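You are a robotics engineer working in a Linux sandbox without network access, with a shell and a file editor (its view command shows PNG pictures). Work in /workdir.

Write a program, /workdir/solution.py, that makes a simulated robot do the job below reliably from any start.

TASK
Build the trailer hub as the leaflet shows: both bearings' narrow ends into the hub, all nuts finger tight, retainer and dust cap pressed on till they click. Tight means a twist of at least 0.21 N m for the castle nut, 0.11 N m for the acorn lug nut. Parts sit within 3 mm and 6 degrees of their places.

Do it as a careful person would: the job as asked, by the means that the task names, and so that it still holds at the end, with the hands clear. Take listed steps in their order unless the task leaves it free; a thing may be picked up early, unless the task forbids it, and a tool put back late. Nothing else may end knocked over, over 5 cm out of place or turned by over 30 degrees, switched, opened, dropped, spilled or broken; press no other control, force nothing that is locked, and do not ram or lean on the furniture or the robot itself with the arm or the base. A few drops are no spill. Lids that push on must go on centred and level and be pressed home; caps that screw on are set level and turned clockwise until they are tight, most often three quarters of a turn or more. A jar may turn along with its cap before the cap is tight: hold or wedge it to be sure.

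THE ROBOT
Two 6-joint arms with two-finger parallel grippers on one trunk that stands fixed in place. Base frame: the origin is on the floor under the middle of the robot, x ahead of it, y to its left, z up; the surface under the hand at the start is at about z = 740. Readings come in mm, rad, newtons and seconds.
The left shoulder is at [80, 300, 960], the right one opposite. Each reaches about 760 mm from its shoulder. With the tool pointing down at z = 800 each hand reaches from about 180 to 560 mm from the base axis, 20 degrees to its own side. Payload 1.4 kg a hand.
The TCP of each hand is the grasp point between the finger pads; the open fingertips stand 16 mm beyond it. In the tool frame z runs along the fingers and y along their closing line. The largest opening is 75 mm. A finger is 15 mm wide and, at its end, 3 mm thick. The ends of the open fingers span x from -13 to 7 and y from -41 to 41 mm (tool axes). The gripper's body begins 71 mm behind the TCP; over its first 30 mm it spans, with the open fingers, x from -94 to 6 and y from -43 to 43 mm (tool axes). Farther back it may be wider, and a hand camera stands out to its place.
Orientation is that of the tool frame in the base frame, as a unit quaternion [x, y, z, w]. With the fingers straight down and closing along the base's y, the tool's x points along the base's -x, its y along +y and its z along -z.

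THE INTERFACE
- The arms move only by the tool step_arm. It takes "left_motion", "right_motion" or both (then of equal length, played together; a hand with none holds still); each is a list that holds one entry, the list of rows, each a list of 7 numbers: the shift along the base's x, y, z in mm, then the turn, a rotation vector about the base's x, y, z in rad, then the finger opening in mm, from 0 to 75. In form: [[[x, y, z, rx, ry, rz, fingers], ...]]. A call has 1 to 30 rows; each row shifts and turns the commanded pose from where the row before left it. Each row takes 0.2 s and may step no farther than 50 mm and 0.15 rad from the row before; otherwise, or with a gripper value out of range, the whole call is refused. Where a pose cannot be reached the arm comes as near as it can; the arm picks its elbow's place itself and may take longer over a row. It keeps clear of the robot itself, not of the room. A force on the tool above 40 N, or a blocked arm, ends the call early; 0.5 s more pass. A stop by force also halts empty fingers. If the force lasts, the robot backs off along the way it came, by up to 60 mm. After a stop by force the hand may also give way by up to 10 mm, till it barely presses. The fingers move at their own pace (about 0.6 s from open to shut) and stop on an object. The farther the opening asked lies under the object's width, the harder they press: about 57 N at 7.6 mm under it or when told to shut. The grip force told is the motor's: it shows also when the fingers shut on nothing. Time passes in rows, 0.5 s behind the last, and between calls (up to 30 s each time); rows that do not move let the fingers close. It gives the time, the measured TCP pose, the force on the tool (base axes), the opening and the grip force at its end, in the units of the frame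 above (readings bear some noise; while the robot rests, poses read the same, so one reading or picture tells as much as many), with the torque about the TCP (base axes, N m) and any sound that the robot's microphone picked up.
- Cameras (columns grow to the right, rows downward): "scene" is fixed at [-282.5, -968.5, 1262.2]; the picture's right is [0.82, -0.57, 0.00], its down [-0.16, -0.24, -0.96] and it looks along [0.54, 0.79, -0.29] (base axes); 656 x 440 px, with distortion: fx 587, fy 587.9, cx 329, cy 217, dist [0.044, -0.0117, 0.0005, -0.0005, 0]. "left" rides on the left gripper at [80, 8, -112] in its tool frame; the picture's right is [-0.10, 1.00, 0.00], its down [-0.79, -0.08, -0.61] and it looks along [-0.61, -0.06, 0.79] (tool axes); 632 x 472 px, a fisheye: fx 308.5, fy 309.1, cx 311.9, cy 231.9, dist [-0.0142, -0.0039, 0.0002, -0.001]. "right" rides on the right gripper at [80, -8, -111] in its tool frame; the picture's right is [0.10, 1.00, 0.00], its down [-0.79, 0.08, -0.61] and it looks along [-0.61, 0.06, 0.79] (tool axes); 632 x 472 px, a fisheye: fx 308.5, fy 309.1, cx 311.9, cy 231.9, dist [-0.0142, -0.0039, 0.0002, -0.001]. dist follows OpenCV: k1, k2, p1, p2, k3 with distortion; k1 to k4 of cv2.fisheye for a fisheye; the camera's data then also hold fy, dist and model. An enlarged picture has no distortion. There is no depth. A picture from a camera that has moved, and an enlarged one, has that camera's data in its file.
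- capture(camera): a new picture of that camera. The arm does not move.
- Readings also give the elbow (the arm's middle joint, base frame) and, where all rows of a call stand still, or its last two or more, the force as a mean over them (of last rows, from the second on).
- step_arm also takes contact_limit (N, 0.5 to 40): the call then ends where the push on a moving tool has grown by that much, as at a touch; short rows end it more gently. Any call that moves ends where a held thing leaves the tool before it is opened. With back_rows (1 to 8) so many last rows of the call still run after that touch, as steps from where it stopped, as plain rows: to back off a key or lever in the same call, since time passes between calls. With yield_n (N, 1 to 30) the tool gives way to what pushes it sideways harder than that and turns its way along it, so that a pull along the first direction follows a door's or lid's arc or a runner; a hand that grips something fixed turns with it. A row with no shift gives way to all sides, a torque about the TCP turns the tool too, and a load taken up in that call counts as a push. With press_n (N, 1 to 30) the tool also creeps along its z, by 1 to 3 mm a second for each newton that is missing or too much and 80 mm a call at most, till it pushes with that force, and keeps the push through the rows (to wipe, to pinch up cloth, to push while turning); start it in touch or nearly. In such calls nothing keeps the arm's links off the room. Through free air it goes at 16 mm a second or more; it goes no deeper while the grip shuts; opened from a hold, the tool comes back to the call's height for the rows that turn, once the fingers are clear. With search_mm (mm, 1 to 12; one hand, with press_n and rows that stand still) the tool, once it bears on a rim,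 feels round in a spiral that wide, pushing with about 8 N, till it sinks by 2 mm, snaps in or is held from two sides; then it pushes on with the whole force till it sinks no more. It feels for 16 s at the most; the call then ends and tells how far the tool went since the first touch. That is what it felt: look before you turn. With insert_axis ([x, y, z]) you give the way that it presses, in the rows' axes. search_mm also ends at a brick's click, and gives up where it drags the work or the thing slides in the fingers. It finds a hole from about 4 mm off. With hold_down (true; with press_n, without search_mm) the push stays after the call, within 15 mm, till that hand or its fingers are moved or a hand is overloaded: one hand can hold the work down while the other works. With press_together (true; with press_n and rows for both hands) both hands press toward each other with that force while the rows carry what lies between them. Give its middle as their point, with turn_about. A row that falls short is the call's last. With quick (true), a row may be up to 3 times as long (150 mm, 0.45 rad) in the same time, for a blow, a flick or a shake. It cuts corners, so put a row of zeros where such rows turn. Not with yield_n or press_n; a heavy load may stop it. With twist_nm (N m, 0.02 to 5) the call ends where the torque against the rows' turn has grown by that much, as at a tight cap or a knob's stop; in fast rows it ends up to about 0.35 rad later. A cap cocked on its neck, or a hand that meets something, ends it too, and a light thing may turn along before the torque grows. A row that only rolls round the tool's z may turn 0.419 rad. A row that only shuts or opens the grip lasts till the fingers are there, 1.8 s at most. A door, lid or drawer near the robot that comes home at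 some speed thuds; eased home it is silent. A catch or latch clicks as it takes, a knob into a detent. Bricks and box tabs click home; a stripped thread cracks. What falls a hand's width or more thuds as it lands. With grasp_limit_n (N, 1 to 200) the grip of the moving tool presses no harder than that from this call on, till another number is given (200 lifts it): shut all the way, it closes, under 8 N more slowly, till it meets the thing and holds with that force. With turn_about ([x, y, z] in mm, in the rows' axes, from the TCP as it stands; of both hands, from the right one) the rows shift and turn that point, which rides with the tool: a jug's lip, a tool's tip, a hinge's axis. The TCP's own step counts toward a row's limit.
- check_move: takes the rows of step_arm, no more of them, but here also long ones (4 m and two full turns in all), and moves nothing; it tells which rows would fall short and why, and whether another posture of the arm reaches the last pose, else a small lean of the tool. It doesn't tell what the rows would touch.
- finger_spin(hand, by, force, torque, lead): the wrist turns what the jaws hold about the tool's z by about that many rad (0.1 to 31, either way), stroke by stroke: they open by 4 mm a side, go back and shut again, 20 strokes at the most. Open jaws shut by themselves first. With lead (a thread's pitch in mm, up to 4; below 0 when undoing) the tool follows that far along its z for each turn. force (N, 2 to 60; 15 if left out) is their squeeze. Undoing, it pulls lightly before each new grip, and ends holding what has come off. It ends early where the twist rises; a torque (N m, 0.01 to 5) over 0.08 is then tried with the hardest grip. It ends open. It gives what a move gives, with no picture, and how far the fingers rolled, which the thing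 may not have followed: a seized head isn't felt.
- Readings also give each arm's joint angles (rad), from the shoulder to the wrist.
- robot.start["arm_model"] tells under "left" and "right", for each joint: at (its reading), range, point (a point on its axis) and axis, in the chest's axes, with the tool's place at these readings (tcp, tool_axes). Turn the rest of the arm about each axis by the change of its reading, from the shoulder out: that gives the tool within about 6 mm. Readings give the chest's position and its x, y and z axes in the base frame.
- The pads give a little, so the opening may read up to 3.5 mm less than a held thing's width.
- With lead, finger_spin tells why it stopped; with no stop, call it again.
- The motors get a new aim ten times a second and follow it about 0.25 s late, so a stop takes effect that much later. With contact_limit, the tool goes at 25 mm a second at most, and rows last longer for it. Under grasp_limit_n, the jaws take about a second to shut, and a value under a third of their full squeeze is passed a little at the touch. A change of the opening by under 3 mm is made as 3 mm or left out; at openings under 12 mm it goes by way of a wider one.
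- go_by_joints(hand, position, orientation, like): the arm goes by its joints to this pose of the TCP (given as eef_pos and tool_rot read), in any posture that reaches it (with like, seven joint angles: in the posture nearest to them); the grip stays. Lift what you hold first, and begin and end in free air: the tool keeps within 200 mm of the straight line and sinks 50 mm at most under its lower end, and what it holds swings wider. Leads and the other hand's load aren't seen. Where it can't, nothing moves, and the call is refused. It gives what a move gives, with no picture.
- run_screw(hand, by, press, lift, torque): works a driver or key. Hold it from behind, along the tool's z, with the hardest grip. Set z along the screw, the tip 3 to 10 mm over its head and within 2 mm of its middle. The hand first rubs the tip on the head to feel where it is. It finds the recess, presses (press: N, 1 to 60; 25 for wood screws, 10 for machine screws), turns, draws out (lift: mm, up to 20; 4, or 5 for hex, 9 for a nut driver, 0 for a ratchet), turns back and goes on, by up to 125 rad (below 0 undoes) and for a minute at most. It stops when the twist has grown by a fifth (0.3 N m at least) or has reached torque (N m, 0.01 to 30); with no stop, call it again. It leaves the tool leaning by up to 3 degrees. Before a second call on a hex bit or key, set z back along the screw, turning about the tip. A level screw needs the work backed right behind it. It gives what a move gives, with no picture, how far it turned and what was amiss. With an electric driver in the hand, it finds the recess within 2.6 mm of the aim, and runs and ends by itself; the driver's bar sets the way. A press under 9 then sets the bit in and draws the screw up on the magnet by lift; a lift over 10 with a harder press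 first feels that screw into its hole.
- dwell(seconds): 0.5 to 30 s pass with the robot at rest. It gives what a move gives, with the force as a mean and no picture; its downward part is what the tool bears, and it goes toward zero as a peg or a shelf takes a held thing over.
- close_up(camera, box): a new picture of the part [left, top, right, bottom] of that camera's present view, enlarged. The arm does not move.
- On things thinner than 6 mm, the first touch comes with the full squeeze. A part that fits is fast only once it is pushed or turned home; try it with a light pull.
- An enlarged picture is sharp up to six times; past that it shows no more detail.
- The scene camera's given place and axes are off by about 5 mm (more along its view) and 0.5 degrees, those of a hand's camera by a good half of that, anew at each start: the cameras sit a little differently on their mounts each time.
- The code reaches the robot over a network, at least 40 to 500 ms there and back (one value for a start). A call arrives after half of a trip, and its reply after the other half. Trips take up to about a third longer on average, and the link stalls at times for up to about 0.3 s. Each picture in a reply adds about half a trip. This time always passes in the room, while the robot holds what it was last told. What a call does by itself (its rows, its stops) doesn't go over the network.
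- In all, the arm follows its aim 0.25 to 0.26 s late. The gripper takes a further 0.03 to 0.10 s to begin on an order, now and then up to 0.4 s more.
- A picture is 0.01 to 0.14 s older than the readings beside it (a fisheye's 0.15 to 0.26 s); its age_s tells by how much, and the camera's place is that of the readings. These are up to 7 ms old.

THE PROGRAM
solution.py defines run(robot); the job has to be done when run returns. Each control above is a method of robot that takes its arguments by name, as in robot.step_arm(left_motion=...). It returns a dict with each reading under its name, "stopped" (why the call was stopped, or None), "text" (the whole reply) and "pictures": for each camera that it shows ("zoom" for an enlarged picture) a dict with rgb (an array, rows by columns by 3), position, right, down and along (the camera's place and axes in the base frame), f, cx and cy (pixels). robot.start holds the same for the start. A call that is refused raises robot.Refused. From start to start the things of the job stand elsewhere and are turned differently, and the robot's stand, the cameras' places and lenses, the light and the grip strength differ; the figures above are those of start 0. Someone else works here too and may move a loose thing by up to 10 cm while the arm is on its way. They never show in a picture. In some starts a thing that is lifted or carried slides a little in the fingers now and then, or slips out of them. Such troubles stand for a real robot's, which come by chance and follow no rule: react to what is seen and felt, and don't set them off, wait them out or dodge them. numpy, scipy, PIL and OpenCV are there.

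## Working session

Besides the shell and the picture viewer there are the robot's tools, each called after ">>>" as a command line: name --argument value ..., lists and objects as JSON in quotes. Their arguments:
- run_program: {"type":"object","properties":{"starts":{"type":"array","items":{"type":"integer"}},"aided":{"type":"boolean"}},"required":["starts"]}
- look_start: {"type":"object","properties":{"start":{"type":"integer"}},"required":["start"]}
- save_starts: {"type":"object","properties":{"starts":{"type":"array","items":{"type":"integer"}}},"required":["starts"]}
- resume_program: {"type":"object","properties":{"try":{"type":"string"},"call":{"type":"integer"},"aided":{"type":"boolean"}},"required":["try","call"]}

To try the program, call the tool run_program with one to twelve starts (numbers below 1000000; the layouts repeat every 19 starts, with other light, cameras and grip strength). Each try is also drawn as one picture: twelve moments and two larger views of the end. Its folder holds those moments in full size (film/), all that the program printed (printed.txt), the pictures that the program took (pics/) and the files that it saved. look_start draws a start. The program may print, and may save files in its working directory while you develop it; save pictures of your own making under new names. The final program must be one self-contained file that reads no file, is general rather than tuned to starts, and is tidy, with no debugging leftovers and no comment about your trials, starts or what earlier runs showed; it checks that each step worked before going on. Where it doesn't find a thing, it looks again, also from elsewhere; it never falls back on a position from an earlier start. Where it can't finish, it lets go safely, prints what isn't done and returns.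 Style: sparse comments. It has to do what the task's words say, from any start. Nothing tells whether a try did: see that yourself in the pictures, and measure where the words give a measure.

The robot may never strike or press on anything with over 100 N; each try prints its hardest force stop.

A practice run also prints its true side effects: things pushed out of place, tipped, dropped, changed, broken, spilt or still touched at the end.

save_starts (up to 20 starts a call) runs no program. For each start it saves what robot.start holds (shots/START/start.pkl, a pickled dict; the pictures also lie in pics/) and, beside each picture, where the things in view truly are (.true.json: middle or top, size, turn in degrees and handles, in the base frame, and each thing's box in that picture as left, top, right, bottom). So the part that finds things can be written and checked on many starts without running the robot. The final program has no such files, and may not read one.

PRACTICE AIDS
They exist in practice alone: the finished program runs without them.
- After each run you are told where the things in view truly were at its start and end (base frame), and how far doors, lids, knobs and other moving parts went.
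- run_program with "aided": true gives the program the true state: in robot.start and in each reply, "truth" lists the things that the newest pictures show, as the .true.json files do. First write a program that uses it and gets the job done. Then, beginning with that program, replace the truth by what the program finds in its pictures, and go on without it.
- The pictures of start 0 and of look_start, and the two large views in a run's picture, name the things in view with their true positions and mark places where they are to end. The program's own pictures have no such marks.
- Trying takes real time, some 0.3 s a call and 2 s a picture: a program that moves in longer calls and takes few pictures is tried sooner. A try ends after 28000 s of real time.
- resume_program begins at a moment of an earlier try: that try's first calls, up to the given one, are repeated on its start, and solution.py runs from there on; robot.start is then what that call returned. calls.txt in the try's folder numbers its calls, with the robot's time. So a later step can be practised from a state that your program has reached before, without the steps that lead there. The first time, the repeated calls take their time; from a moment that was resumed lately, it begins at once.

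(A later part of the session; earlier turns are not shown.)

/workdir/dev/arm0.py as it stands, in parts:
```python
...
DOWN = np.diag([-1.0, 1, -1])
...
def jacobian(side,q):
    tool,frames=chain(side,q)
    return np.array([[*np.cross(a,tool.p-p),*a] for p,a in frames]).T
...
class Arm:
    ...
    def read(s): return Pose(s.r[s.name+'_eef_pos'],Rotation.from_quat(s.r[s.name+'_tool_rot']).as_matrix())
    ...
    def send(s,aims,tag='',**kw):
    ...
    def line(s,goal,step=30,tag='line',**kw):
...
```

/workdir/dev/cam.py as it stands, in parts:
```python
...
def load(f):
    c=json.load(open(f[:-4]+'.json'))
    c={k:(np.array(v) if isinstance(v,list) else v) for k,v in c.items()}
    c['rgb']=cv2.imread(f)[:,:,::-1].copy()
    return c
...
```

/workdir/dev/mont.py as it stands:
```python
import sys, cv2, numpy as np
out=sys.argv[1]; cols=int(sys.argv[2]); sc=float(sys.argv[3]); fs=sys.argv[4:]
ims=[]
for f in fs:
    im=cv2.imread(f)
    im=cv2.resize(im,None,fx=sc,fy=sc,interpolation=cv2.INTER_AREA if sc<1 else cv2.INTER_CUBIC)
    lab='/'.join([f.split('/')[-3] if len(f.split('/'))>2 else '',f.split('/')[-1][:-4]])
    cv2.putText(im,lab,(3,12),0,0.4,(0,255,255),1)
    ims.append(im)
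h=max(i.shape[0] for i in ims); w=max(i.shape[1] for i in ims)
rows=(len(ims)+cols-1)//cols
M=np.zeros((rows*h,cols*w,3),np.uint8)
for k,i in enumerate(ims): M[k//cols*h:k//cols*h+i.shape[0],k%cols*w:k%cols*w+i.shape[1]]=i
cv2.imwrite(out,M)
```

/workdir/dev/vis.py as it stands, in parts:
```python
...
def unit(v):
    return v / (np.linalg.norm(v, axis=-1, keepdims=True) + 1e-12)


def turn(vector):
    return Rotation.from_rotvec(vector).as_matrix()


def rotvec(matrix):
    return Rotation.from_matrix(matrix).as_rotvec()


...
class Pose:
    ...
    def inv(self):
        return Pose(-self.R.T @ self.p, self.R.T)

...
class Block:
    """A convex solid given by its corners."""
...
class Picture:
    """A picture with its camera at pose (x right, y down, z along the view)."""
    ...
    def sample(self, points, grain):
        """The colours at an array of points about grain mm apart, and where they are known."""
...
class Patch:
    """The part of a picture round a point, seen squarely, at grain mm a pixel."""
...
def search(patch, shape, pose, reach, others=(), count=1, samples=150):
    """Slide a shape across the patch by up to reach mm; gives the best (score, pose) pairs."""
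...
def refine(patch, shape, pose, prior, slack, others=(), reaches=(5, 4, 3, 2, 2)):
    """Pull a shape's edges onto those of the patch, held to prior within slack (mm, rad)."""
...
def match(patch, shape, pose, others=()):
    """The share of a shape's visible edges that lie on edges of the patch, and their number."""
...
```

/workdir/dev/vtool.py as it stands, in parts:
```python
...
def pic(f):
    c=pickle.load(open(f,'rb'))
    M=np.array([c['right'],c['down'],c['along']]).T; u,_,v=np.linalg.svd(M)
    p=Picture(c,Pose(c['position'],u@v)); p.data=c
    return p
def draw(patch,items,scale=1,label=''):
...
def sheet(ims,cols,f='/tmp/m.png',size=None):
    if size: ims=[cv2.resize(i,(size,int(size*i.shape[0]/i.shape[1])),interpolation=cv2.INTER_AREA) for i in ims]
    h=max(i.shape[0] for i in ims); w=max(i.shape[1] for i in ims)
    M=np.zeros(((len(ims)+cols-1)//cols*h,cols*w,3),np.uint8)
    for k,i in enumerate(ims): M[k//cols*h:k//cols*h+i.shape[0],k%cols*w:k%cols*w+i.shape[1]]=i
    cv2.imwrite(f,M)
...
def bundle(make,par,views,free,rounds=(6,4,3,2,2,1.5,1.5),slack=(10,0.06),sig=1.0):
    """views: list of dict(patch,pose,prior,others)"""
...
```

```bash
cd /workdir && cut -c1-170 runs/008_start0/log.txt | sed -n '1,26p;42,75p'; python3 - <<'E'
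import sys; sys.path.insert(0,'dev')
import os; os.chdir('/tmp')
sys.path.insert(0,'/workdir/dev')
from arm0 import *
for s in (0,1):
    R=pickle.load(open(f'/workdir/runs/008_start{s}/right.pkl','rb'))
    R=[r for r in R if r['tag'] not in('limit','still','up','back')]
    tau=np.array([jacobian(-1,r['qq']).T@np.r_[r['F']/1e3,r['T']] for r in R]); lag=np.array([r['aim']-r['qq'] for r in R])
    for j in range(6):
        A=np.c_[lag[:,j],np.ones(len(R))]; c=np.linalg.lstsq(A,tau[:,j],rcond=None)[0]
        print(s,j,c,'res',np.std(tau[:,j]-A@c).round(3),'std',np.std(tau[:,j]).round(3))
E
```

```text
[-0.  0. -0.  0.  0.  0.] [-0.007, 0.463, 0.0, 1.635, 1.037, 1.583, -0.01] [397.7, -304.6, 884.1] [-0.002, 1.0, -0.006, 0.004]
far t 2.2 err [-0.36 -0.09 -0.31] [-0.01  0.18 -1.25] dq [-1.6  2.1 -1.6  1.3  1.1 20.3] [ 1  1 -1 -1 -1 -1] F [-2.8, -0.2, -0.7] None
fix t 3.1 err [ 0.04  0.11 -0.71] [ 0.03 -0.09  0.12] dq [ 0.4 -0.5  3.6 -4.7 -0.  -1.7] [ 1 -1  1 -1 -1 -1] F [3.1, 1.0, -0.4] None
fix t 4.0 err [-0.36 -0.69 -0.71] [ 0.03 -0.09  0.12] dq [-1.1 -3.1  7.2 -5.7 -0.2 -3.2] [ 0  0 -1  1  0  1] F [-1.4, -0.6, 0.1] None
dwell [ 0.34 -0.29 -0.11]
down t 9.2 err [-2.56 -0.79  0.69] [-0.12  0.22  0.13] dq [ 1.3 -6.6  7.1  3.9  0.1 -1.1] [ 1  1  1 -1  0  1] F [1.1, -0.7, 0.1] None
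fix t 10.1 err [1.54 0.31 0.79] [ 0.2  -0.39 -0.24] dq [-1.3 -2.3 -0.3 -5.1  0.1  2.9] [-1  1 -1 -1  0  1] F [-2.7, -1.5, 0.8] None
small t 11.0 err [2.57 0.51 1.92] [ 0.25 -0.49 -0.25] dq [-2.  -2.1 -5.6 -2.  -0.   2.3] [-1  1 -1  1  0 -1] F [-1.4, -1.2, -0.2] None
fix t 12.1 err [-5.23 -1.49 -2.38] [-0.42  0.83  0.25] dq [ 2.8 -1.2 13.   4.5  0.3 -1.6] [ 1  1  1  1  0 -1] F [0.1, -0.7, 0.6] None
far t 14.2 err [ 3.58 -0.91  0.32] [-0.3  -0.95  0.78] dq [  1.   -2.5   1.3 -15.7   1.5 -12.9] [-1  1 -1  1  1  1] F [-2.8, -0.7, -1.1] None
fix t 15.1 err [ 0.38 -1.61  1.22] [-0.05 -0.13 -0.12] dq [-4.3 -0.9 -3.8  2.4  0.2 -2.2] [-1  1 -1  1 -1  1] F [-2.1, 1.6, -1.6] None
fix t 16.0 err [ 0.88 -0.11  1.12] [ 0.05 -0.13  0.11] dq [-0.5  0.5 -5.3  2.7 -1.5 -2.3] [ 1  1  1 -1  0  1] F [-0.5, -1.0, 1.1] None
dwell [ 0.98 -0.41  1.52]
down t 22.1 err [-1.92 -0.01  0.82] [-0.07  0.32 -0.01] dq [ 0.2 -2.9  0.9  7.5  1.9  0.1] [ 0  1  1 -1  0  1] F [0.1, -0.7, 0.8] None
fix t 23.0 err [ 0.88 -0.01  0.62] [ 0.05 -0.13  0.11] dq [-0.2  0.5 -3.4  0.8 -1.5 -2. ] [ 0  1 -1 -1 -1  0] F [-2.2, 0.6, -0.2] None
small t 23.9 err [-1.67 -0.79 -1.27] [-0.06  0.21 -0.12] dq [-2.2 -1.   6.8 -2.4  1.4 -0.3] [-1 -1  1  1  1  0] F [2.9, -0.1, 0.5] None
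fix t 24.8 err [-1.27  1.31 -0.87] [0.15 0.22 0.12] dq [ 2.3 -0.5  4.5  0.1 -2.2  0.5] [ 1  1 -1  1 -1  0] F [-2.7, 0.0, -1.1] None
far t 26.5 err [-3.31 -0.32  0.53] [0.29 0.91 2.85] dq [ -5.5  -2.9  -0.6  10.  -20.3 -52.5] [ 1 -1  1  0  1  1] F [1.4, -0.1, 0.3] None
fix t 27.4 err [-1.01 -0.72 -0.77] [-0.17  0.08 -0.16] dq [-0.4 -1.4  4.4 -0.9  3.3  1.7] [ 1  1  0 -1  1  1] F [-0.7, -0.9, 1.0] None
fix t 28.3 err [-0.21 -0.02 -1.17] [-0.05  0.17 -0.04] dq [ 0.4  3.8  1.4 -2.   0.7  0.9] [ 0  1 -1  1 -1 -1] F [-2.7, -1.2, -1.3] None
dwell [ 0.39 -0.02 -0.87]
down t 33.5 err [-2.21 -0.32 -0.27] [-0.16  0.68 -0.06] dq [ 0.8  2.9 -2.6 12.1  1.5  1.5] [ 0  1  1 -1  0  0] F [0.3, -1.7, 1.4] None
fix t 34.6 err [0.19 0.58 0.43] [ 0.12 -0.11  0.  ] dq [ 1.  -1.8 -0.1 -0.1 -1.5  1.4] [ 0 -1  1 -1 -1 -1] F [2.6, 0.0, -1.0] None
small t 35.5 err [2.31 0.64 2.22] [ 0.01 -0.57 -0.01] dq [ 2.1 -4.  -5.2 -0.3  1.9  1.9] [ 1 -1 -1  1  1  1] F [0.6, -0.5, -1.7] None
fix t 36.4 err [0.41 0.14 0.32] [ 0.06  0.   -0.26] dq [-0.4  1.2 -2.6  2.1 -0.   4.5] [-1  1  1  0 -1 -1] F [0.9, -0.6, 1.2] None
far t 38.5 err [ 9.67 -0.46  2.64] [-0.   -3.14  0.27] dq [ -0.9 -18.1  15.7 -51.7   9.3  -6.3] [ 1  1 -1  1 -1  0] F [-2.1, -0.8, -0.9] None
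line t 63.2 err [1.  3.2 1.9] [-0.34  0.   -2.75] dq [ 7.9 -3.5 -4.2  5.3  5.5 55.9] [-1 -1  1  1 -1 -1] F [1.8, -1.2, 0.2] None
line t 64.8 err [-6.3  4.1  0.8] [ 0.69  1.72 -0.11] dq [ 4.5  2.9 -0.8 30.2  1.3  6.5] [-1  1  1 -1 -1 -1] F [-0.8, -0.2, -0.4] None
press775 t 65.6 err [-1.9  2.   1.1] [0.23 0.46 0.11] dq [ 3.7 -3.6  1.3 11.2 -0.4  1.7] [-1  1  1 -1 -1 -1] F [0.0, 0.6, 0.7] None
press771 t 66.5 err [-1.7  1.4  0.9] [0.   0.23 0.23] dq [ 3.5 -5.9  5.3  4.3  1.6 -0.5] [-1  1  1 -1  0 -1] F [-0.3, 0.2, 0.8] None
press767 t 67.4 err [1.2 0.3 1.3] [-0.11 -0.11  0.23] dq [ 3.8 -3.8 -2.3  3.4  1.  -0.2] [-1  1 -1 -1 -1  0] F [-1.6, 0.7, 0.9] None
press763 t 68.3 err [-0.1  1.1  0.1] [0.11 0.11 0.23] dq [ 3.3  0.  -0.1  2.7 -1.  -0.7] [-1  1  1 -1 -1  0] F [0.3, 0.3, 1.3] None
press759 t 69.2 err [-0.8  1.   0.5] [-0.11  0.11  0.23] dq [ 4.1 -3.9  4.1  0.8  2.6  0.1] [-1  1  1 -1  1  0] F [0.5, 0.8, 1.3] None
press755 t 70.2 err [0.7 0.6 0.9] [ 0.   -0.11  0.23] dq [ 3.  -3.6 -0.   1.9 -0.8 -1. ] [-1  1 -1 -1 -1  0] F [-2.1, 1.0, -0.1] None
press751 t 71.1 err [ 2.4 -0.5  4.5] [-0.34 -0.46  0.  ] dq [  3.1 -16.3  -2.9   9.5   2.2   3.1] [-1  1  1 -1  1  1] F [-0.3, -0.1, 6.8] None
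press747 t 72.0 err [ 2.6 -0.2  8.1] [-0.34 -0.46  0.  ] dq [  4.3 -28.5  -4.9  23.7   2.2   4.3] [-1  1  1 -1 -1 -1] F [0.9, 0.4, 10.3] None
press743 t 72.9 err [ 2.5 -0.2 11.7] [-0.23 -0.46  0.  ] dq [  3.1 -40.8  -6.9  38.8   0.4   3.1] [-1  1  1 -1 -1 -1] F [0.1, -0.2, 14.7] None
press739 t 73.8 err [ 2.4 -0.5 15.4] [-0.23 -0.46  0.  ] dq [  2.  -53.8  -8.3  53.1   0.3   2. ] [-1  1  1 -1  0 -1] F [0.1, 1.2, 19.3] None
press735 t 74.7 err [ 2.6 -0.7 19. ] [-0.11 -0.23  0.  ] dq [  1.6 -62.7 -15.2  73.4   0.2   1.6] [-1  1  1 -1  0 -1] F [-0.6, 0.9, 23.9] None
up t 76.0 err [ 9.3 -4.6  2.6] [-0.92 -1.83 -0.11] dq [ -0.7  -6.2 -12.3 -17.3   1.3   1.3] [-1 -1 -1  1  0 -1] F [1.0, 0.7, -1.0] None
limit t 79.2 err [ 1.6 -0.9 20.9] [-0.23 -0.23  0.23] dq [  1.1 -71.9 -11.3  77.9   2.   -2.9] [ 0  1  1 -1  0  0] F [0.5, 0.8, 3.4] stopped in row 10 (right hand): the f
time_s: 79.2
left_eef_pos: [398.2, 297.3, 884.0]
left_tool_rot: [0.007, 1.0, -0.003, 0.004]
left_ft_force: [0.6, -0.2, 0.2]
left_ft_torque: [0.02, -0.02, -0.04]
left_gripper_width: 75.0
left_gripper_force: 0.0
left_joint angles: [0.007, 0.464, 0.0, 1.634, 1.035, 1.566, -0.009]
left_elbow: [197.9, 299.0, 1196.1]
right_eef_pos: [281.6, -420.9, 755.9]
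right_tool_rot: [-0.002, 1.0, -0.002, 0.002]
righ
[ 281.4 -420.8  756.1] [0.3, 0.4, 1.5]
up t 81.4 err [ 7.9 -2.5  0.2] [-0.57 -1.15 -0.23] dq [  3.3   5.5 -14.2 -13.6   0.9   7.3] [ 0 -1 -1  1  0  1] F [0.3, -0.9, -0.1] None
up t 82.3 err [ 4.3 -2.1  0.3] [-0.23 -0.57  0.  ] dq [ -1.2   4.8 -10.8  -4.8  -0.   -1.2] [ 1 -1 -1  1 -1  1] F [-0.3, -0.7, -0.1] None
back t 83.2 err [-7.9  3.3  1. ] [ 0.69  1.83 -0.8 ] dq [-1.7  1.3  1.2 31.6  2.1 12.4] [-1  1  1 -1  0 -1] F [-0.1, 0.6, 0.1] None
0 0 [-8.48 -0.05] res 0.194 std 0.198
0 1 [-30.78   0.12] res 0.891 std 1.114
0 2 [-39.84  -0.03] res 0.443 std 0.836
0 3 [-1.38  0.18] res 0.469 std 0.471
0 4 [-0.28  0.05] res 0.112 std 0.112
0 5 [-0.68 -0.01] res 0.064 std 0.065
1 0 [-5.88  0.03] res 0.181 std 0.183
1 1 [-31.14  -0.11] res 0.928 std 1.161
1 2 [-39.93   0.08] res 0.43 std 0.819
1 3 [-4.74  0.1 ] res 0.482 std 0.496
1 4 [-1.43  0.01] res 0.111 std 0.112
1 5 [-0.59  0.02] res 0.052 std 0.053
```

```bash
cd /workdir && cat > solution.py <<'E'
import sys; sys.path.insert(0,'/workdir/dev')
from arm0 import *
def run(robot):
    rng=np.random.default_rng(int(robot.start['left_eef_pos'][1]*10))
    A=Arm(robot,'left')
    for g in (Pose([420,200,950],turn(-.25*Y)@DOWN),Pose([300,100,900],DOWN)):
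        A.line(Pose([*A.read.p[:2],950],A.read.R)); A.line(g); A.line(g); q0=A.q
        for k in range(45):
            s=np.where(rng.random(6)<0.75,np.sign(q0-A.q+rng.normal(0,.01,6)),rng.choice([-1,1],6))
            A.send([A.q+A.bias+s*(A.band+rng.uniform(-.007,.012,6))]*2,'step')
            if k%3==0: A.send([A.aim]*2,'wait')
E

```

```text
(no output)
```

>>> run_program --starts '[0,1,3,5]'

```text
start 0: the program ran to its end; ended at 141 s after 126 calls; force stops 0; side effects: none; picture: runs/009_start0/film.png
truly, at the start (base frame, mm): hub grease seal middle [276.0, -129.0, 745.0], turned -108.0 degrees; tapered hub bearing middle [454.0, -177.0, 757.0], turned -34.0 degrees; alloy wheel hub middle [389.0, 363.0, 777.0], turned 4.0 degrees; tapered hub bearing middle [350.0, -230.0, 757.0], turned -90.0 degrees; spindle washer middle [435.0, -240.0, 759.0], turned -90.0 degrees; castle nut middle [515.0, 171.0, 754.0], turned -21.0 degrees; nut retainer middle [519.0, 88.0, 754.0], turned 88.0 degrees; hub dust cap middle [280.0, 187.0, 758.0], turned -99.0 degrees; acorn lug nut middle [585.0, -192.0, 750.0], turned -145.0 degrees; acorn lug nut middle [582.0, -135.0, 750.0], turned 133.0 degrees; acorn lug nut middle [406.0, -10.0, 752.0], turned 123.0 degrees; acorn lug nut middle [369.0, -117.0, 760.0], turned 5.0 degrees; acorn lug nut middle [488.0, -303.0, 750.0], turned 100.0 degrees; hub parts board middle [425.0, -155.0, 749.0], turned -90.0 degrees; leaflet middle [753.0, 110.0, 873.0], turned -104.0 degrees
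truly, at the end (base frame, mm): hub grease seal middle [276.0, -129.0, 745.0], turned -108.0 degrees; tapered hub bearing middle [454.0, -177.0, 757.0], turned -34.0 degrees; alloy wheel hub middle [389.0, 363.0, 777.0], turned 4.0 degrees; tapered hub bearing middle [350.0, -230.0, 757.0], turned -90.0 degrees; spindle washer middle [435.0, -240.0, 759.0], turned -90.0 degrees; castle nut middle [515.0, 171.0, 754.0], turned -21.0 degrees; nut retainer middle [519.0, 88.0, 754.0], turned 88.0 degrees; hub dust cap middle [280.0, 187.0, 758.0], turned -99.0 degrees; acorn lug nut middle [585.0, -192.0, 750.0], turned -145.0 degrees; acorn lug nut middle [582.0, -135.0, 750.0], turned 133.0 degrees; acorn lug nut middle [406.0, -10.0, 752.0], turned 123.0 degrees; acorn lug nut middle [369.0, -117.0, 760.0], turned 5.0 degrees; acorn lug nut middle [488.0, -303.0, 750.0], turned 100.0 degrees; hub parts board middle [425.0, -155.0, 749.0], turned -90.0 degrees; leaflet middle [753.0, 110.0, 873.0], turned -104.0 degrees

start 1: the program ran to its end; ended at 155 s after 126 calls; force stops 0; side effects: none; picture: runs/009_start1/film.png
truly, at the start (base frame, mm): hub grease seal middle [620.0, -264.0, 751.0], turned -6.0 degrees; tapered hub bearing middle [619.0, 162.0, 747.0], turned -76.0 degrees; alloy wheel hub middle [520.0, 395.0, 777.0], turned 10.0 degrees; tapered hub bearing middle [428.0, -222.0, 757.0], turned -80.0 degrees; spindle washer middle [514.0, -218.0, 759.0], turned -80.0 degrees; castle nut middle [396.0, 245.0, 748.0], turned -160.0 degrees; nut retainer middle [336.0, 168.0, 747.0], turned -77.0 degrees; hub dust cap middle [359.0, 431.0, 758.0], turned -142.0 degrees; acorn lug nut middle [609.0, 16.0, 750.0],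 turned -82.0 degrees; acorn lug nut middle [299.0, -101.0, 750.0], turned -171.0 degrees; acorn lug nut middle [428.0, 178.0, 750.0], turned 2.0 degrees; acorn lug nut middle [335.0, 65.0, 750.0], turned 42.0 degrees; acorn lug nut middle [649.0, -147.0, 750.0], turned 145.0 degrees; hub parts board middle [490.0, -136.0, 749.0], turned -80.0 degrees; leaflet middle [787.0, 252.0, 873.0], turned -89.0 degrees
truly, at the end (base frame, mm): hub grease seal middle [620.0, -264.0, 751.0], turned -6.0 degrees; tapered hub bearing middle [619.0, 162.0, 747.0], turned -76.0 degrees; alloy wheel hub middle [520.0, 395.0, 777.0], turned 10.0 degrees; tapered hub bearing middle [428.0, -222.0, 757.0], turned -80.0 degrees; spindle washer middle [514.0, -218.0, 759.0], turned -80.0 degrees; castle nut middle [396.0, 245.0, 748.0], turned -160.0 degrees; nut retainer middle [336.0, 168.0, 747.0], turned -77.0 degrees; hub dust cap middle [359.0, 431.0, 758.0], turned -142.0 degrees; acorn lug nut middle [609.0, 16.0, 750.0], turned -82.0 degrees; acorn lug nut middle [299.0, -101.0, 750.0], turned -171.0 degrees; acorn lug nut middle [428.0, 178.0, 750.0], turned 2.0 degrees; acorn lug nut middle [335.0, 65.0, 750.0], turned 42.0 degrees; acorn lug nut middle [649.0, -147.0, 750.0], turned 145.0 degrees; hub parts board middle [490.0, -136.0, 749.0], turned -80.0 degrees

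start 3: the program ran to its end; ended at 152 s after 126 calls; force stops 0; side effects: none; picture: runs/009_start3/film.png
truly, at the start (base frame, mm): hub grease seal middle [435.0, 46.0, 750.0], turned 56.0 degrees; tapered hub bearing middle [257.0, -10.0, 747.0], turned 52.0 degrees; alloy wheel hub middle [422.0, 322.0, 777.0], turned -149.0 degrees; tapered hub bearing middle [350.0, -180.0, 757.0], turned -90.0 degrees; spindle washer middle [435.0, -190.0, 759.0], turned -90.0 degrees; castle nut middle [581.0, 291.0, 748.0], turned 150.0 degrees; nut retainer middle [448.0, -31.0, 757.0], turned 55.0 degrees; hub dust cap middle [274.0, 166.0, 758.0], turned -120.0 degrees; acorn lug nut middle [381.0, -257.0, 750.0], turned -35.0 degrees; acorn lug nut middle [334.0, 67.0, 750.0], turned -28.0 degrees; acorn lug nut middle [273.0, -129.0, 750.0], turned 35.0 degrees; acorn lug nut middle [528.0, -64.0, 760.0], turned 125.0 degrees; acorn lug nut middle [589.0, -211.0, 750.0], turned 61.0 degrees; hub parts board middle [425.0, -105.0, 749.0], turned -90.0 degrees; leaflet middle [756.0, 216.0, 873.0], turned -89.0 degrees
truly, at the end (base frame, mm): hub grease seal middle [435.0, 46.0, 750.0], turned 56.0 degrees; tapered hub bearing middle [257.0, -10.0, 747.0], turned 52.0 degrees; alloy wheel hub middle [422.0, 322.0, 777.0], turned -149.0 degrees; tapered hub bearing middle [350.0, -180.0, 757.0], turned -90.0 degrees; spindle washer middle [435.0, -190.0, 759.0], turned -90.0 degrees; castle nut middle [581.0, 291.0, 748.0], turned 150.0 degrees; nut retainer middle [448.0, -31.0, 757.0], turned 55.0 degrees; hub dust cap middle [274.0, 166.0, 758.0], turned -120.0 degrees; acorn lug nut middle [381.0, -257.0, 750.0], turned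 -35.0 degrees; acorn lug nut middle [334.0, 67.0, 750.0], turned -28.0 degrees; acorn lug nut middle [273.0, -129.0, 750.0], turned 35.0 degrees; acorn lug nut middle [528.0, -64.0, 760.0], turned 125.0 degrees; acorn lug nut middle [589.0, -211.0, 750.0], turned 61.0 degrees; hub parts board middle [425.0, -105.0, 749.0], turned -90.0 degrees

start 5: the program ran to its end; ended at 171 s after 126 calls; force stops 0; side effects: none; picture: runs/009_start5/film.png
truly, at the start (base frame, mm): hub grease seal middle [341.0, 168.0, 751.0], turned 106.0 degrees; tapered hub bearing middle [492.0, 128.0, 757.0], turned -120.0 degrees; alloy wheel hub middle [508.0, 450.0, 777.0], turned -47.0 degrees; tapered hub bearing middle [411.0, -26.0, 757.0], turned -83.0 degrees; spindle washer middle [497.0, -26.0, 759.0], turned -83.0 degrees; castle nut middle [357.0, 320.0, 748.0], turned 40.0 degrees; nut retainer middle [550.0, 38.0, 757.0], turned -175.0 degrees; hub dust cap middle [319.0, 423.0, 758.0], turned -110.0 degrees; acorn lug nut middle [415.0, 290.0, 750.0], turned -164.0 degrees; acorn lug nut middle [596.0, -118.0, 750.0], turned 65.0 degrees; acorn lug nut middle [640.0, 297.0, 750.0], turned 176.0 degrees; acorn lug nut middle [542.0, -127.0, 750.0], turned 72.0 degrees; acorn lug nut middle [289.0, 24.0, 750.0], turned 118.0 degrees; hub parts board middle [477.0, 57.0, 749.0], turned -83.0 degrees; leaflet middle [812.0, 326.0, 873.0], turned -95.0 degrees; copper head gasket middle [380.0, -695.0, 755.0], turned -90.0 degrees
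truly, at the end (base frame, mm): hub grease seal middle [341.0, 168.0, 751.0], turned 106.0 degrees; tapered hub bearing middle [492.0, 128.0, 757.0], turned -120.0 degrees; alloy wheel hub middle [508.0, 450.0, 777.0], turned -47.0 degrees; tapered hub bearing middle [411.0, -26.0, 757.0], turned -83.0 degrees; spindle washer middle [497.0, -26.0, 759.0], turned -83.0 degrees; castle nut middle [357.0, 320.0, 748.0], turned 40.0 degrees; nut retainer middle [550.0, 38.0, 757.0], turned -175.0 degrees; hub dust cap middle [319.0, 423.0, 758.0], turned -110.0 degrees; acorn lug nut middle [415.0, 290.0, 750.0], turned -164.0 degrees; acorn lug nut middle [596.0, -118.0, 750.0], turned 65.0 degrees; acorn lug nut middle [640.0, 297.0, 750.0], turned 176.0 degrees; acorn lug nut middle [542.0, -127.0, 750.0], turned 72.0 degrees; acorn lug nut middle [289.0, 24.0, 750.0], turned 118.0 degrees; hub parts board middle [477.0, 57.0, 749.0], turned -83.0 degrees; copper head gasket middle [380.0, -695.0, 755.0], turned -90.0 degrees; gasket rest middle [380.0, -695.0, 747.0], turned -90.0 degrees
```

```bash
cd /workdir; ls -la --time-style=full-iso runs/009*/left.pkl runs/009*/calls.txt; cat > /tmp/a.py <<'E'
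import sys,os,glob; os.chdir('/tmp'); sys.path.insert(0,'/workdir/dev')
from arm0 import *
im=np.full((2*330,3*420,3),255,np.uint8)
cols=[(255,0,0),(0,160,0),(0,0,255),(0,0,0)]
for n,f in enumerate(sorted(glob.glob('/workdir/runs/009*/left.pkl'))):
    R=pickle.load(open(f,'rb'))
    for a,b in zip(R,R[1:]):
        if b['tag']!='step': continue
        for j in range(6):
            x=(b['aim'][j]-a['q'][j])*1e3; y=(b['q'][j]-a['q'][j])*1e3
            ox,oy=j%3*420+210,j//3*330+165
            cv2.circle(im,(int(ox+x*5),int(oy-y*8+n)),2,cols[n],-1)
    w=np.array([(b['q']-a['q'])*np.sign(b['aim']-a['q']) for a,b in zip(R,R[1:]) if b['tag']=='wait'])*1e3
    print('creep',w.mean(0),w.std(0))
for j in range(6):
    ox,oy=j%3*420+210,j//3*330+165
    for t in range(-40,41,10): cv2.line(im,(ox+t*5,oy-160),(ox+t*5,oy+160),(200,200,200) if t else (90,90,90),1)
    for t in range(-20,21,10): cv2.line(im,(ox-200,oy+t*8),(ox+200,oy+t*8),(200,200,200) if t else (90,90,90),1)
cv2.imwrite('/tmp/m.png',im)
E
python3 /tmp/a.py
```

```text
-rw-r--r-- 1 agent agent   2442 1970-01-01 00:00:00.000000000 +0000 runs/009_start0/calls.txt
-rw-r--r-- 1 agent agent 150285 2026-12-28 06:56:07.591294568 +0000 runs/009_start0/left.pkl
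-rw-r--r-- 1 agent agent   2451 1970-01-01 00:00:00.000000000 +0000 runs/009_start1/calls.txt
-rw-r--r-- 1 agent agent 150313 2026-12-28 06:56:24.207788615 +0000 runs/009_start1/left.pkl
-rw-r--r-- 1 agent agent   2448 1970-01-01 00:00:00.000000000 +0000 runs/009_start3/calls.txt
-rw-r--r-- 1 agent agent 150241 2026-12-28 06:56:26.401851574 +0000 runs/009_start3/left.pkl
-rw-r--r-- 1 agent agent   2457 1970-01-01 00:00:00.000000000 +0000 runs/009_start5/calls.txt
-rw-r--r-- 1 agent agent 150090 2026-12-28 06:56:48.443296521 +0000 runs/009_start5/left.pkl
creep [0.37 0.47 0.5  0.6  0.47 0.73] [0.75 0.96 0.89 0.95 1.02 1.26]
creep [0.33 0.23 0.63 0.77 0.47 0.63] [0.75 0.56 1.2  1.71 1.09 1.49]
creep [0.03 0.17 0.23 0.87 0.6  0.73] [0.75 0.52 0.62 1.56 0.88 2.08]
creep [0.23 0.37 0.63 0.33 0.43 0.6 ] [0.88 0.91 0.84 0.83 0.92 1.08]
```

View /tmp/m.png

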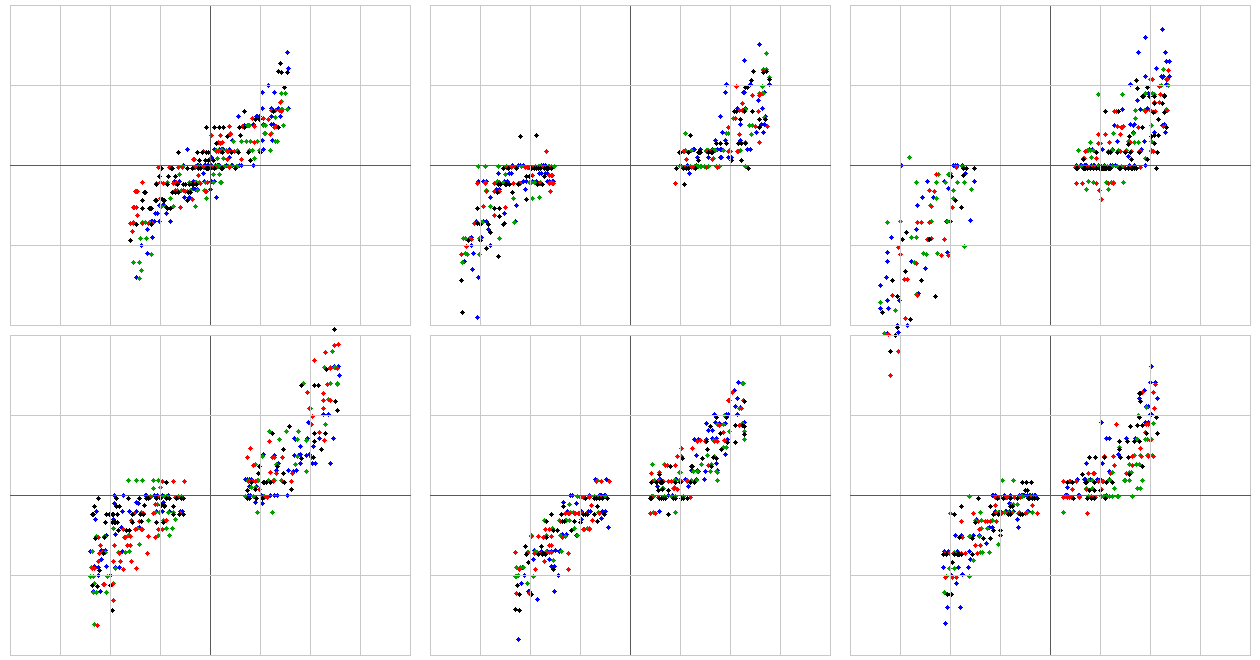

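```bash
cd /workdir
ls runs/006_start0/*.png | tail -12; python3 dev/mont.py /tmp/m.png 3 0.68 runs/006_start0/s038*.png runs/006_start0/s039*.png runs/006_start0/s041*.png runs/006_start0/s045*.png runs/006_start0/s024*.png runs/006_start0/s027*.png
```

```text
runs/006_start0/s034_lugw.png
runs/006_start0/s035_lug.png
runs/006_start0/s036_sealw.png
runs/006_start0/s037_seal.png
runs/006_start0/s038_fingw.png
runs/006_start0/s039_fing.png
runs/006_start0/s040_fingw.png
runs/006_start0/s041_fing.png
runs/006_start0/s042_fingw.png
runs/006_start0/s043_fing.png
runs/006_start0/s044_fingw.png
runs/006_start0/s045_fing.png
```

View /tmp/m.png

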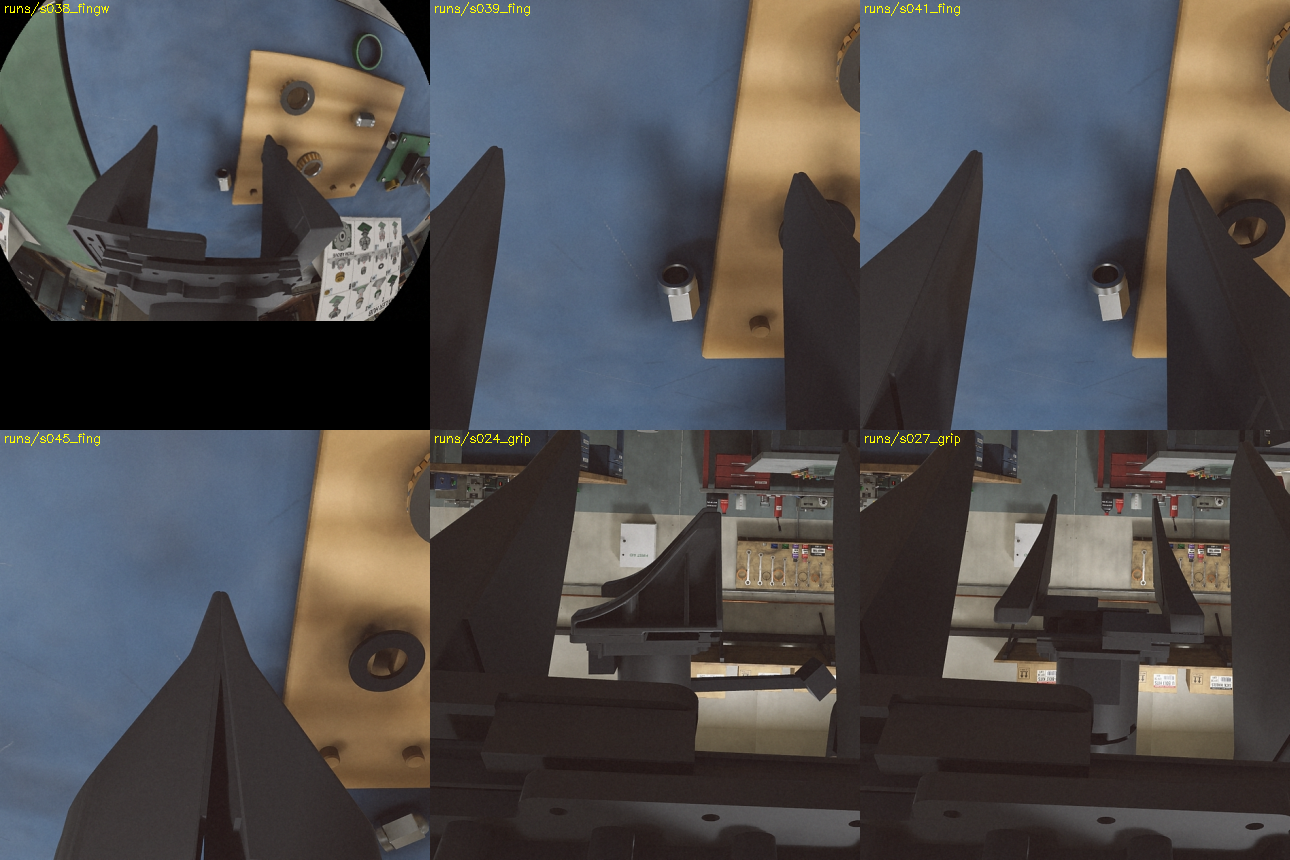

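```bash
cd /workdir && cat > /tmp/a.py <<'E'
import sys; sys.path.insert(0,'/workdir/dev')
from vtool import *
ims=[]
def ortho(P,frame,e1,e2,o,r1,r2,res):
    u,v=np.meshgrid(np.arange(*r1,res),np.arange(*r2,res))
    pts=frame@(o+u[...,None]*e1+v[...,None]*e2)
    im,_=P.sample(pts,res); im=(255*(im/255.)**0.55).astype(np.uint8)[:,:,::-1].copy()
    for t in range(-200,200,10):
        a=int((t-r1[0])/res); b=int((t-r2[0])/res)
        for k in range(0,1000,6):
            if 0<=a<im.shape[1] and k<im.shape[0]: im[k,a]=(0,255,255) if t else (0,0,255)
            if 0<=b<im.shape[0] and k<im.shape[1]: im[b,k]=(0,255,255) if t else (0,0,255)
    return im
P=pic('runs/006_start0/s024_grip.pkl'); print(P.data['side'],P.data['tcp'],P.data['R'],P.pose.p)
im=(255*(P.rgb/255.)**0.55).astype(np.uint8)[:,:,::-1]
a=cv2.resize(im[100:430,190:610],None,fx=2,fy=2,interpolation=cv2.INTER_CUBIC)
P=pic('runs/006_start0/s039_fing.pkl'); T=Pose(P.data['tcp'],P.data['R']); print(P.data['w'],(T.inv@P.pose).p)
b=ortho(P,T,Y,Z,6*X,(-52,-28),(-30,25),0.09); c=ortho(P,T,Y,Z,6*X,(28,52),(-30,25),0.09)
M=np.zeros((660,840+b.shape[1]*2,3),np.uint8); M[:,:840]=a; M[:b.shape[0],840:]=np.hstack([b,c]); cv2.imwrite('/tmp/m.png',M)
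E
python3 /tmp/a.py
```

```text
right [ 399.9 -153.7  929.1] [[-0.01 -1.    0.02]
 [-0.64  0.02  0.77]
 [-0.77 -0.   -0.64]] [ 403.7 -290.4  938.5]
75.0 [  81.55   -7.53 -111.36]
```

View /tmp/m.png

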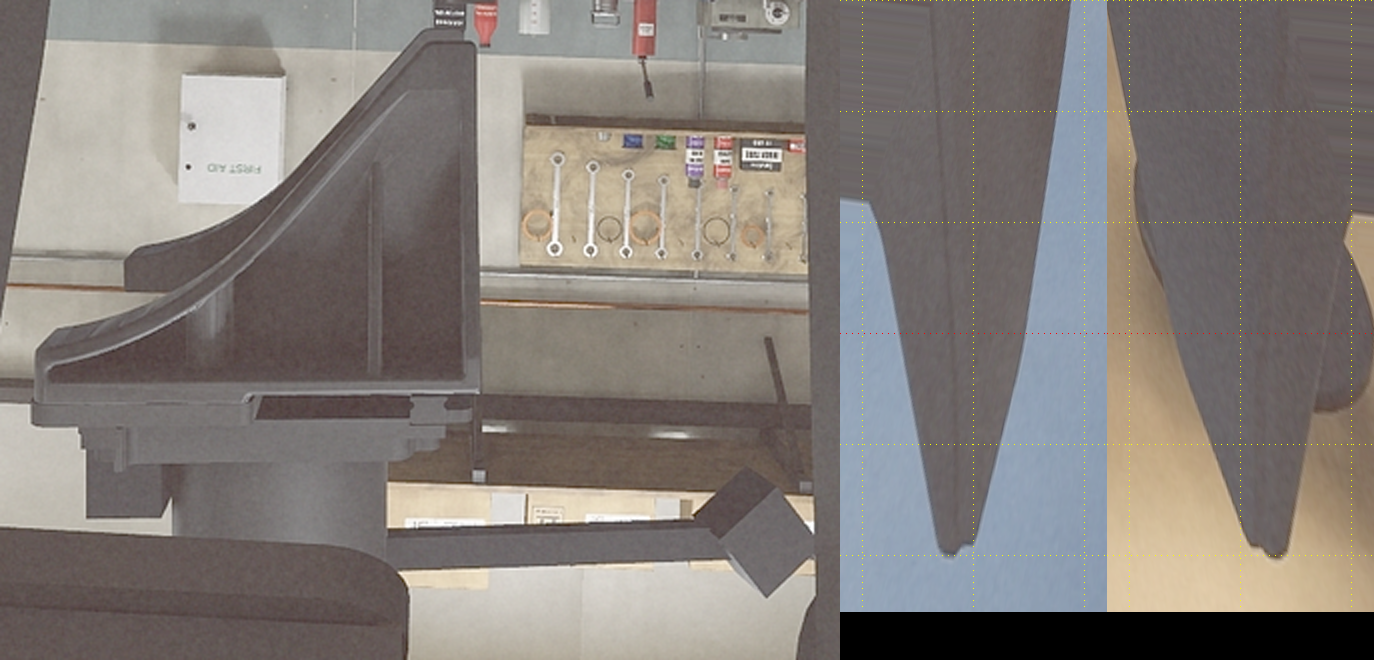

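```bash
cd /workdir && cat > /tmp/a.py <<'E'
import sys; sys.path.insert(0,'/workdir/dev')
from vtool import *
def make(w=75,zt=16,xa=-4.5,y0=0.0,y1=3,xb=-23,y2=0.3,y3=7,ch=1,x1=6):
    return [Block([(x,s*(w/2+y),z) for z,xs,ys in ((zt,(xa+ch,x1-ch),(y0+.3,y1-.8)),(zt-1,(xa,x1),(y0,y1)),(-6,(xb,x1),(y2,y3))) for x in xs for y in ys],step=0.8) for s in (1,-1)]
views=[]
for s in range(19):
    d=pickle.load(open(f'shots/{s}/start.pkl','rb'))
    for h in ('left','right'):
        c=d['pictures'][h]; M=np.array([c['right'],c['down'],c['along']]).T; u,_,v=np.linalg.svd(M)
        T=Pose(d[h+'_eef_pos'],Rotation.from_quat(d[h+'_tool_rot']).as_matrix())
        cam=T.inv@Pose(c['position'],u@v)
        P=Picture(c,cam); pa=Patch(P,np.array([0,0,5.]),52,0.3)
        sh=make(); p=search(pa,sh,Pose(),8)[0][1]; p=refine(pa,sh,p,Pose(),(4,0.003))
        views.append(dict(patch=pa,pose=p,prior=Pose(),cam=cam,h=h,w=d[h+'_gripper_width']))
par=dict(zt=16,xa=-4.5,y0=0.0,y1=3,xb=-23,y2=0.3,y3=7,ch=1,x1=6)
par=bundle(make,par,views,['zt','y0','y1','y2','y3','xb'],slack=(3,0.003),sig=1,rounds=(4,3,2,2,2,1.5))
print({k:round(v,2) for k,v in par.items()})
for h in ('left','right'):
    V=[v for v in views if v['h']==h]
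    E=np.array([v['pose'].p for v in V]); print(h,E.mean(0),E.std(0))
    C=np.array([v['cam'].p for v in V]); print(' given',C.mean(0),C.std(0))
    C=np.array([(v['pose'].inv@v['cam']).p for v in V]); print(' true',C.mean(0),C.std(0))
    C=np.degrees([rotvec(v['cam'].R@V[0]['cam'].R.T) for v in V]); print(' rot',C.std(0))
    print(np.array([match(v['patch'],make(**par),v['pose'])[0] for v in V]), {v['w'] for v in V})
ims=[draw(v['patch'],[(make(**par),v['pose'])],2)[150:480] for v in views[:6]]
sheet(ims,2)
E
python3 /tmp/a.py
```

```text
{'zt': np.float64(14.69), 'xa': -4.5, 'y0': np.float64(-0.43), 'y1': np.float64(2.23), 'xb': np.float64(-22.42), 'y2': np.float64(-0.27), 'y3': np.float64(5.76), 'ch': 1, 'x1': 6}
left [ 1.51 -0.96  0.48] [2.03 1.74 1.95]
 given [  80.34    7.82 -110.58] [0.96 0.88 0.22]
 true [  78.81    8.74 -111.07] [1.8  1.75 1.94]
 rot [0.05 0.06 0.08]
[0.46 0.4  0.27 0.36 0.47 0.41 0.36 0.26 0.41 0.3  0.34 0.37 0.3  0.44 0.4  0.49 0.39 0.26 0.38] {75.1, 75.0, 74.9}
right [ 0.83 -0.22 -0.19] [1.8  1.38 2.51]
 given [  80.2    -8.11 -111.57] [0.66 0.78 0.32]
 true [  79.39   -7.99 -111.36] [1.47 1.32 2.38]
 rot [0.04 0.07 0.06]
[0.28 0.25 0.5  0.43 0.46 0.46 0.4  0.43 0.45 0.46 0.44 0.46 0.46 0.46 0.47 0.45 0.45 0.39 0.44] {75.1, 75.0, 74.9}
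```

View /tmp/m.png

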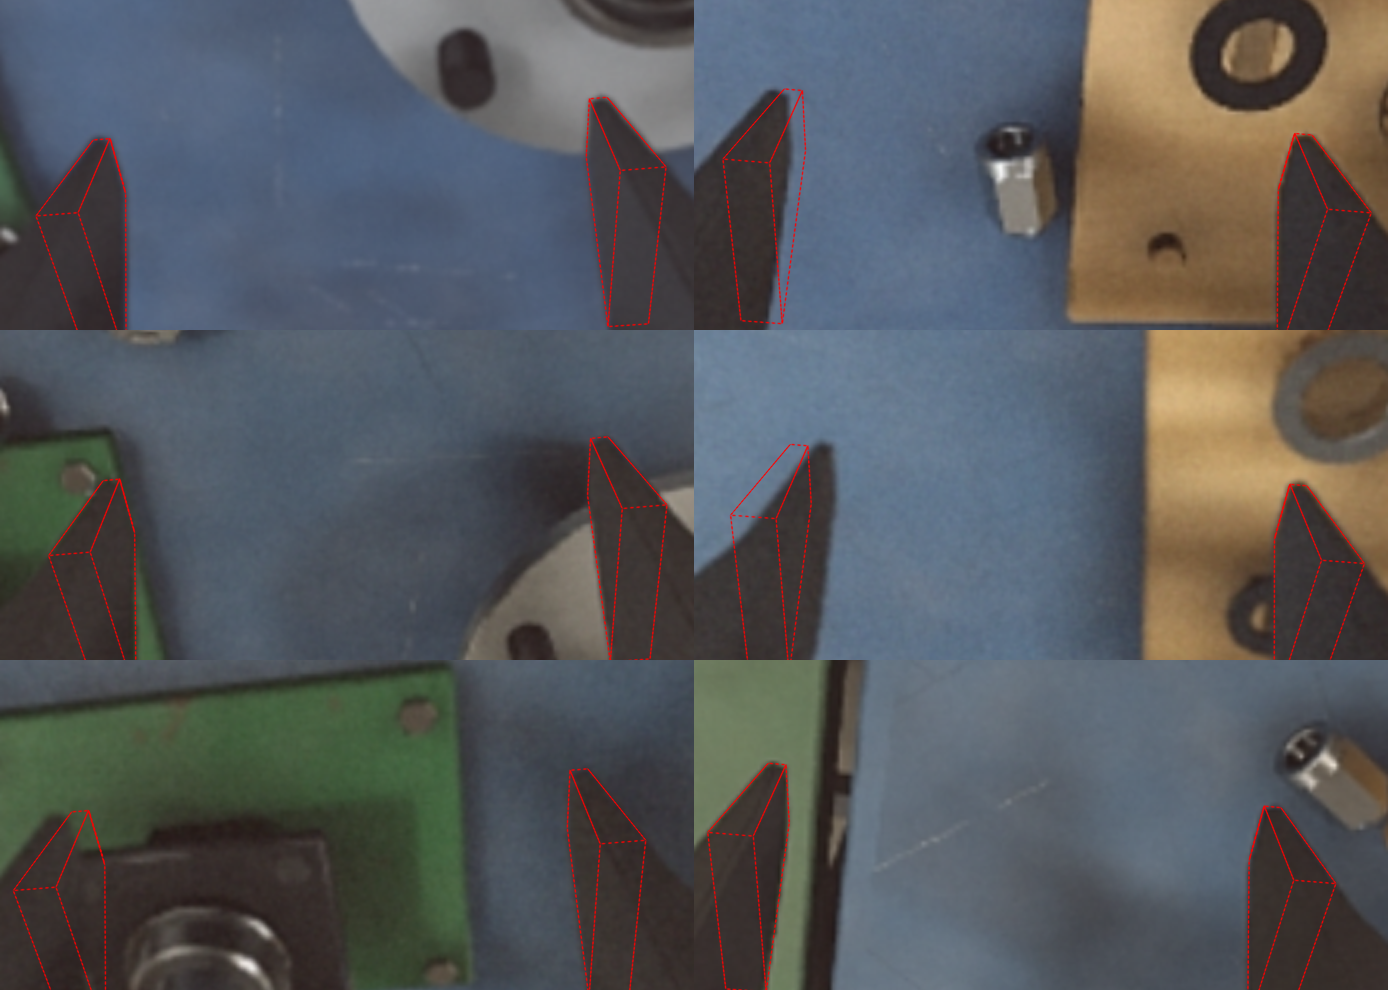

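```bash
cd /workdir && python3 - <<'E'
s=open('/tmp/a.py').read()
s=s.replace("sh=make(); p=search(pa,sh,Pose(),8)[0][1]; p=refine(pa,sh,p,Pose(),(4,0.003))",
"sh=make(zt=15,y0=-.4,y1=2.2,xb=-22.4,y2=-.3,y3=5.8); p=max((search(pa,sh,Pose(unit(cam.p)*k),8,samples=400)[0] for k in np.arange(-12,12.1,1.5)),key=lambda a:a[0])[1]; p=refine(pa,sh,p,Pose(),(4,0.003))")
s=s.replace("par=dict(zt=16,xa=-4.5,y0=0.0,y1=3,xb=-23,y2=0.3,y3=7,ch=1,x1=6)","par=dict(zt=15,xa=-4.5,y0=-.4,y1=2.2,xb=-22.4,y2=-.3,y3=5.8,ch=1,x1=6)")
s=s.replace("for v in views[:6]]\nsheet(ims,2)","for v in views[:20]]\nsheet(ims,4,size=340)")
s=s.replace("print(h,E.mean(0),E.std(0))","print(h,E.mean(0),E.std(0)); print(E.T.round(1))")
open('/tmp/a.py','w').write(s)
E
python3 /tmp/a.py
```

```text
{'zt': np.float64(13.53), 'xa': -4.5, 'y0': np.float64(-0.82), 'y1': np.float64(1.77), 'xb': np.float64(-21.06), 'y2': np.float64(-0.76), 'y3': np.float64(5.1), 'ch': 1, 'x1': 6}
left [ 2.11 -0.78  0.76] [2.18 1.66 2.9 ]
[[ 2.6  0.   5.   0.3  3.   4.4  4.1  0.2  5.7  0.1  0.2  3.   5.7  1.1  0.2  2.5  4.  -0.4 -1.3]
 [ 0.6  1.3 -3.6 -1.8 -1.   0.  -1.1 -1.6 -0.3 -3.2 -0.2 -0.9 -2.2  3.8 -0.8 -1.9 -2.4 -0.1  0.7]
 [ 0.9  2.1 -6.2  2.1  1.1  0.1 -2.9 -2.5  0.6  7.1  1.4  3.5 -3.   0.9  1.9  3.2 -0.4  4.4  0.4]]
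 given [  80.34    7.82 -110.58] [0.96 0.88 0.22]
 true [  78.22    8.57 -111.34] [1.98 1.6  2.89]
 rot [0.05 0.06 0.08]
[0.45 0.4  0.38 0.36 0.47 0.41 0.38 0.25 0.41 0.44 0.34 0.37 0.3  0.46 0.39 0.48 0.38 0.39 0.39] {75.1, 75.0, 74.9}
right [ 1.24 -0.05  0.36] [2.28 1.76 3.8 ]
[[ 7.2 -2.7  1.3  4.7 -0.2 -0.4 -1.9  1.2  1.3  1.   2.7 -0.8  2.4  1.3  1.6 -0.4  1.7  3.9 -0.6]
 [-0.7  3.4 -2.6 -0.9  1.6  1.2  3.2  1.4  1.1 -1.7 -1.  -0.   1.4 -3.2 -0.3 -0.8  0.2 -1.5 -1.7]
 [-5.4  5.7  0.6  2.7  2.   0.3  9.7  0.6 -3.7 -1.5 -0.3  0.  -2.5  1.2  2.3  3.1 -5.9 -5.1  2.9]]
 given [  80.2    -8.11 -111.57] [0.66 0.78 0.32]
 true [  78.98   -8.14 -111.92] [2.1  1.66 3.66]
 rot [0.04 0.07 0.06]
[0.45 0.45 0.49 0.42 0.47 0.46 0.34 0.43 0.44 0.47 0.44 0.46 0.46 0.47 0.48 0.46 0.45 0.37 0.43] {75.1, 75.0, 74.9}
```

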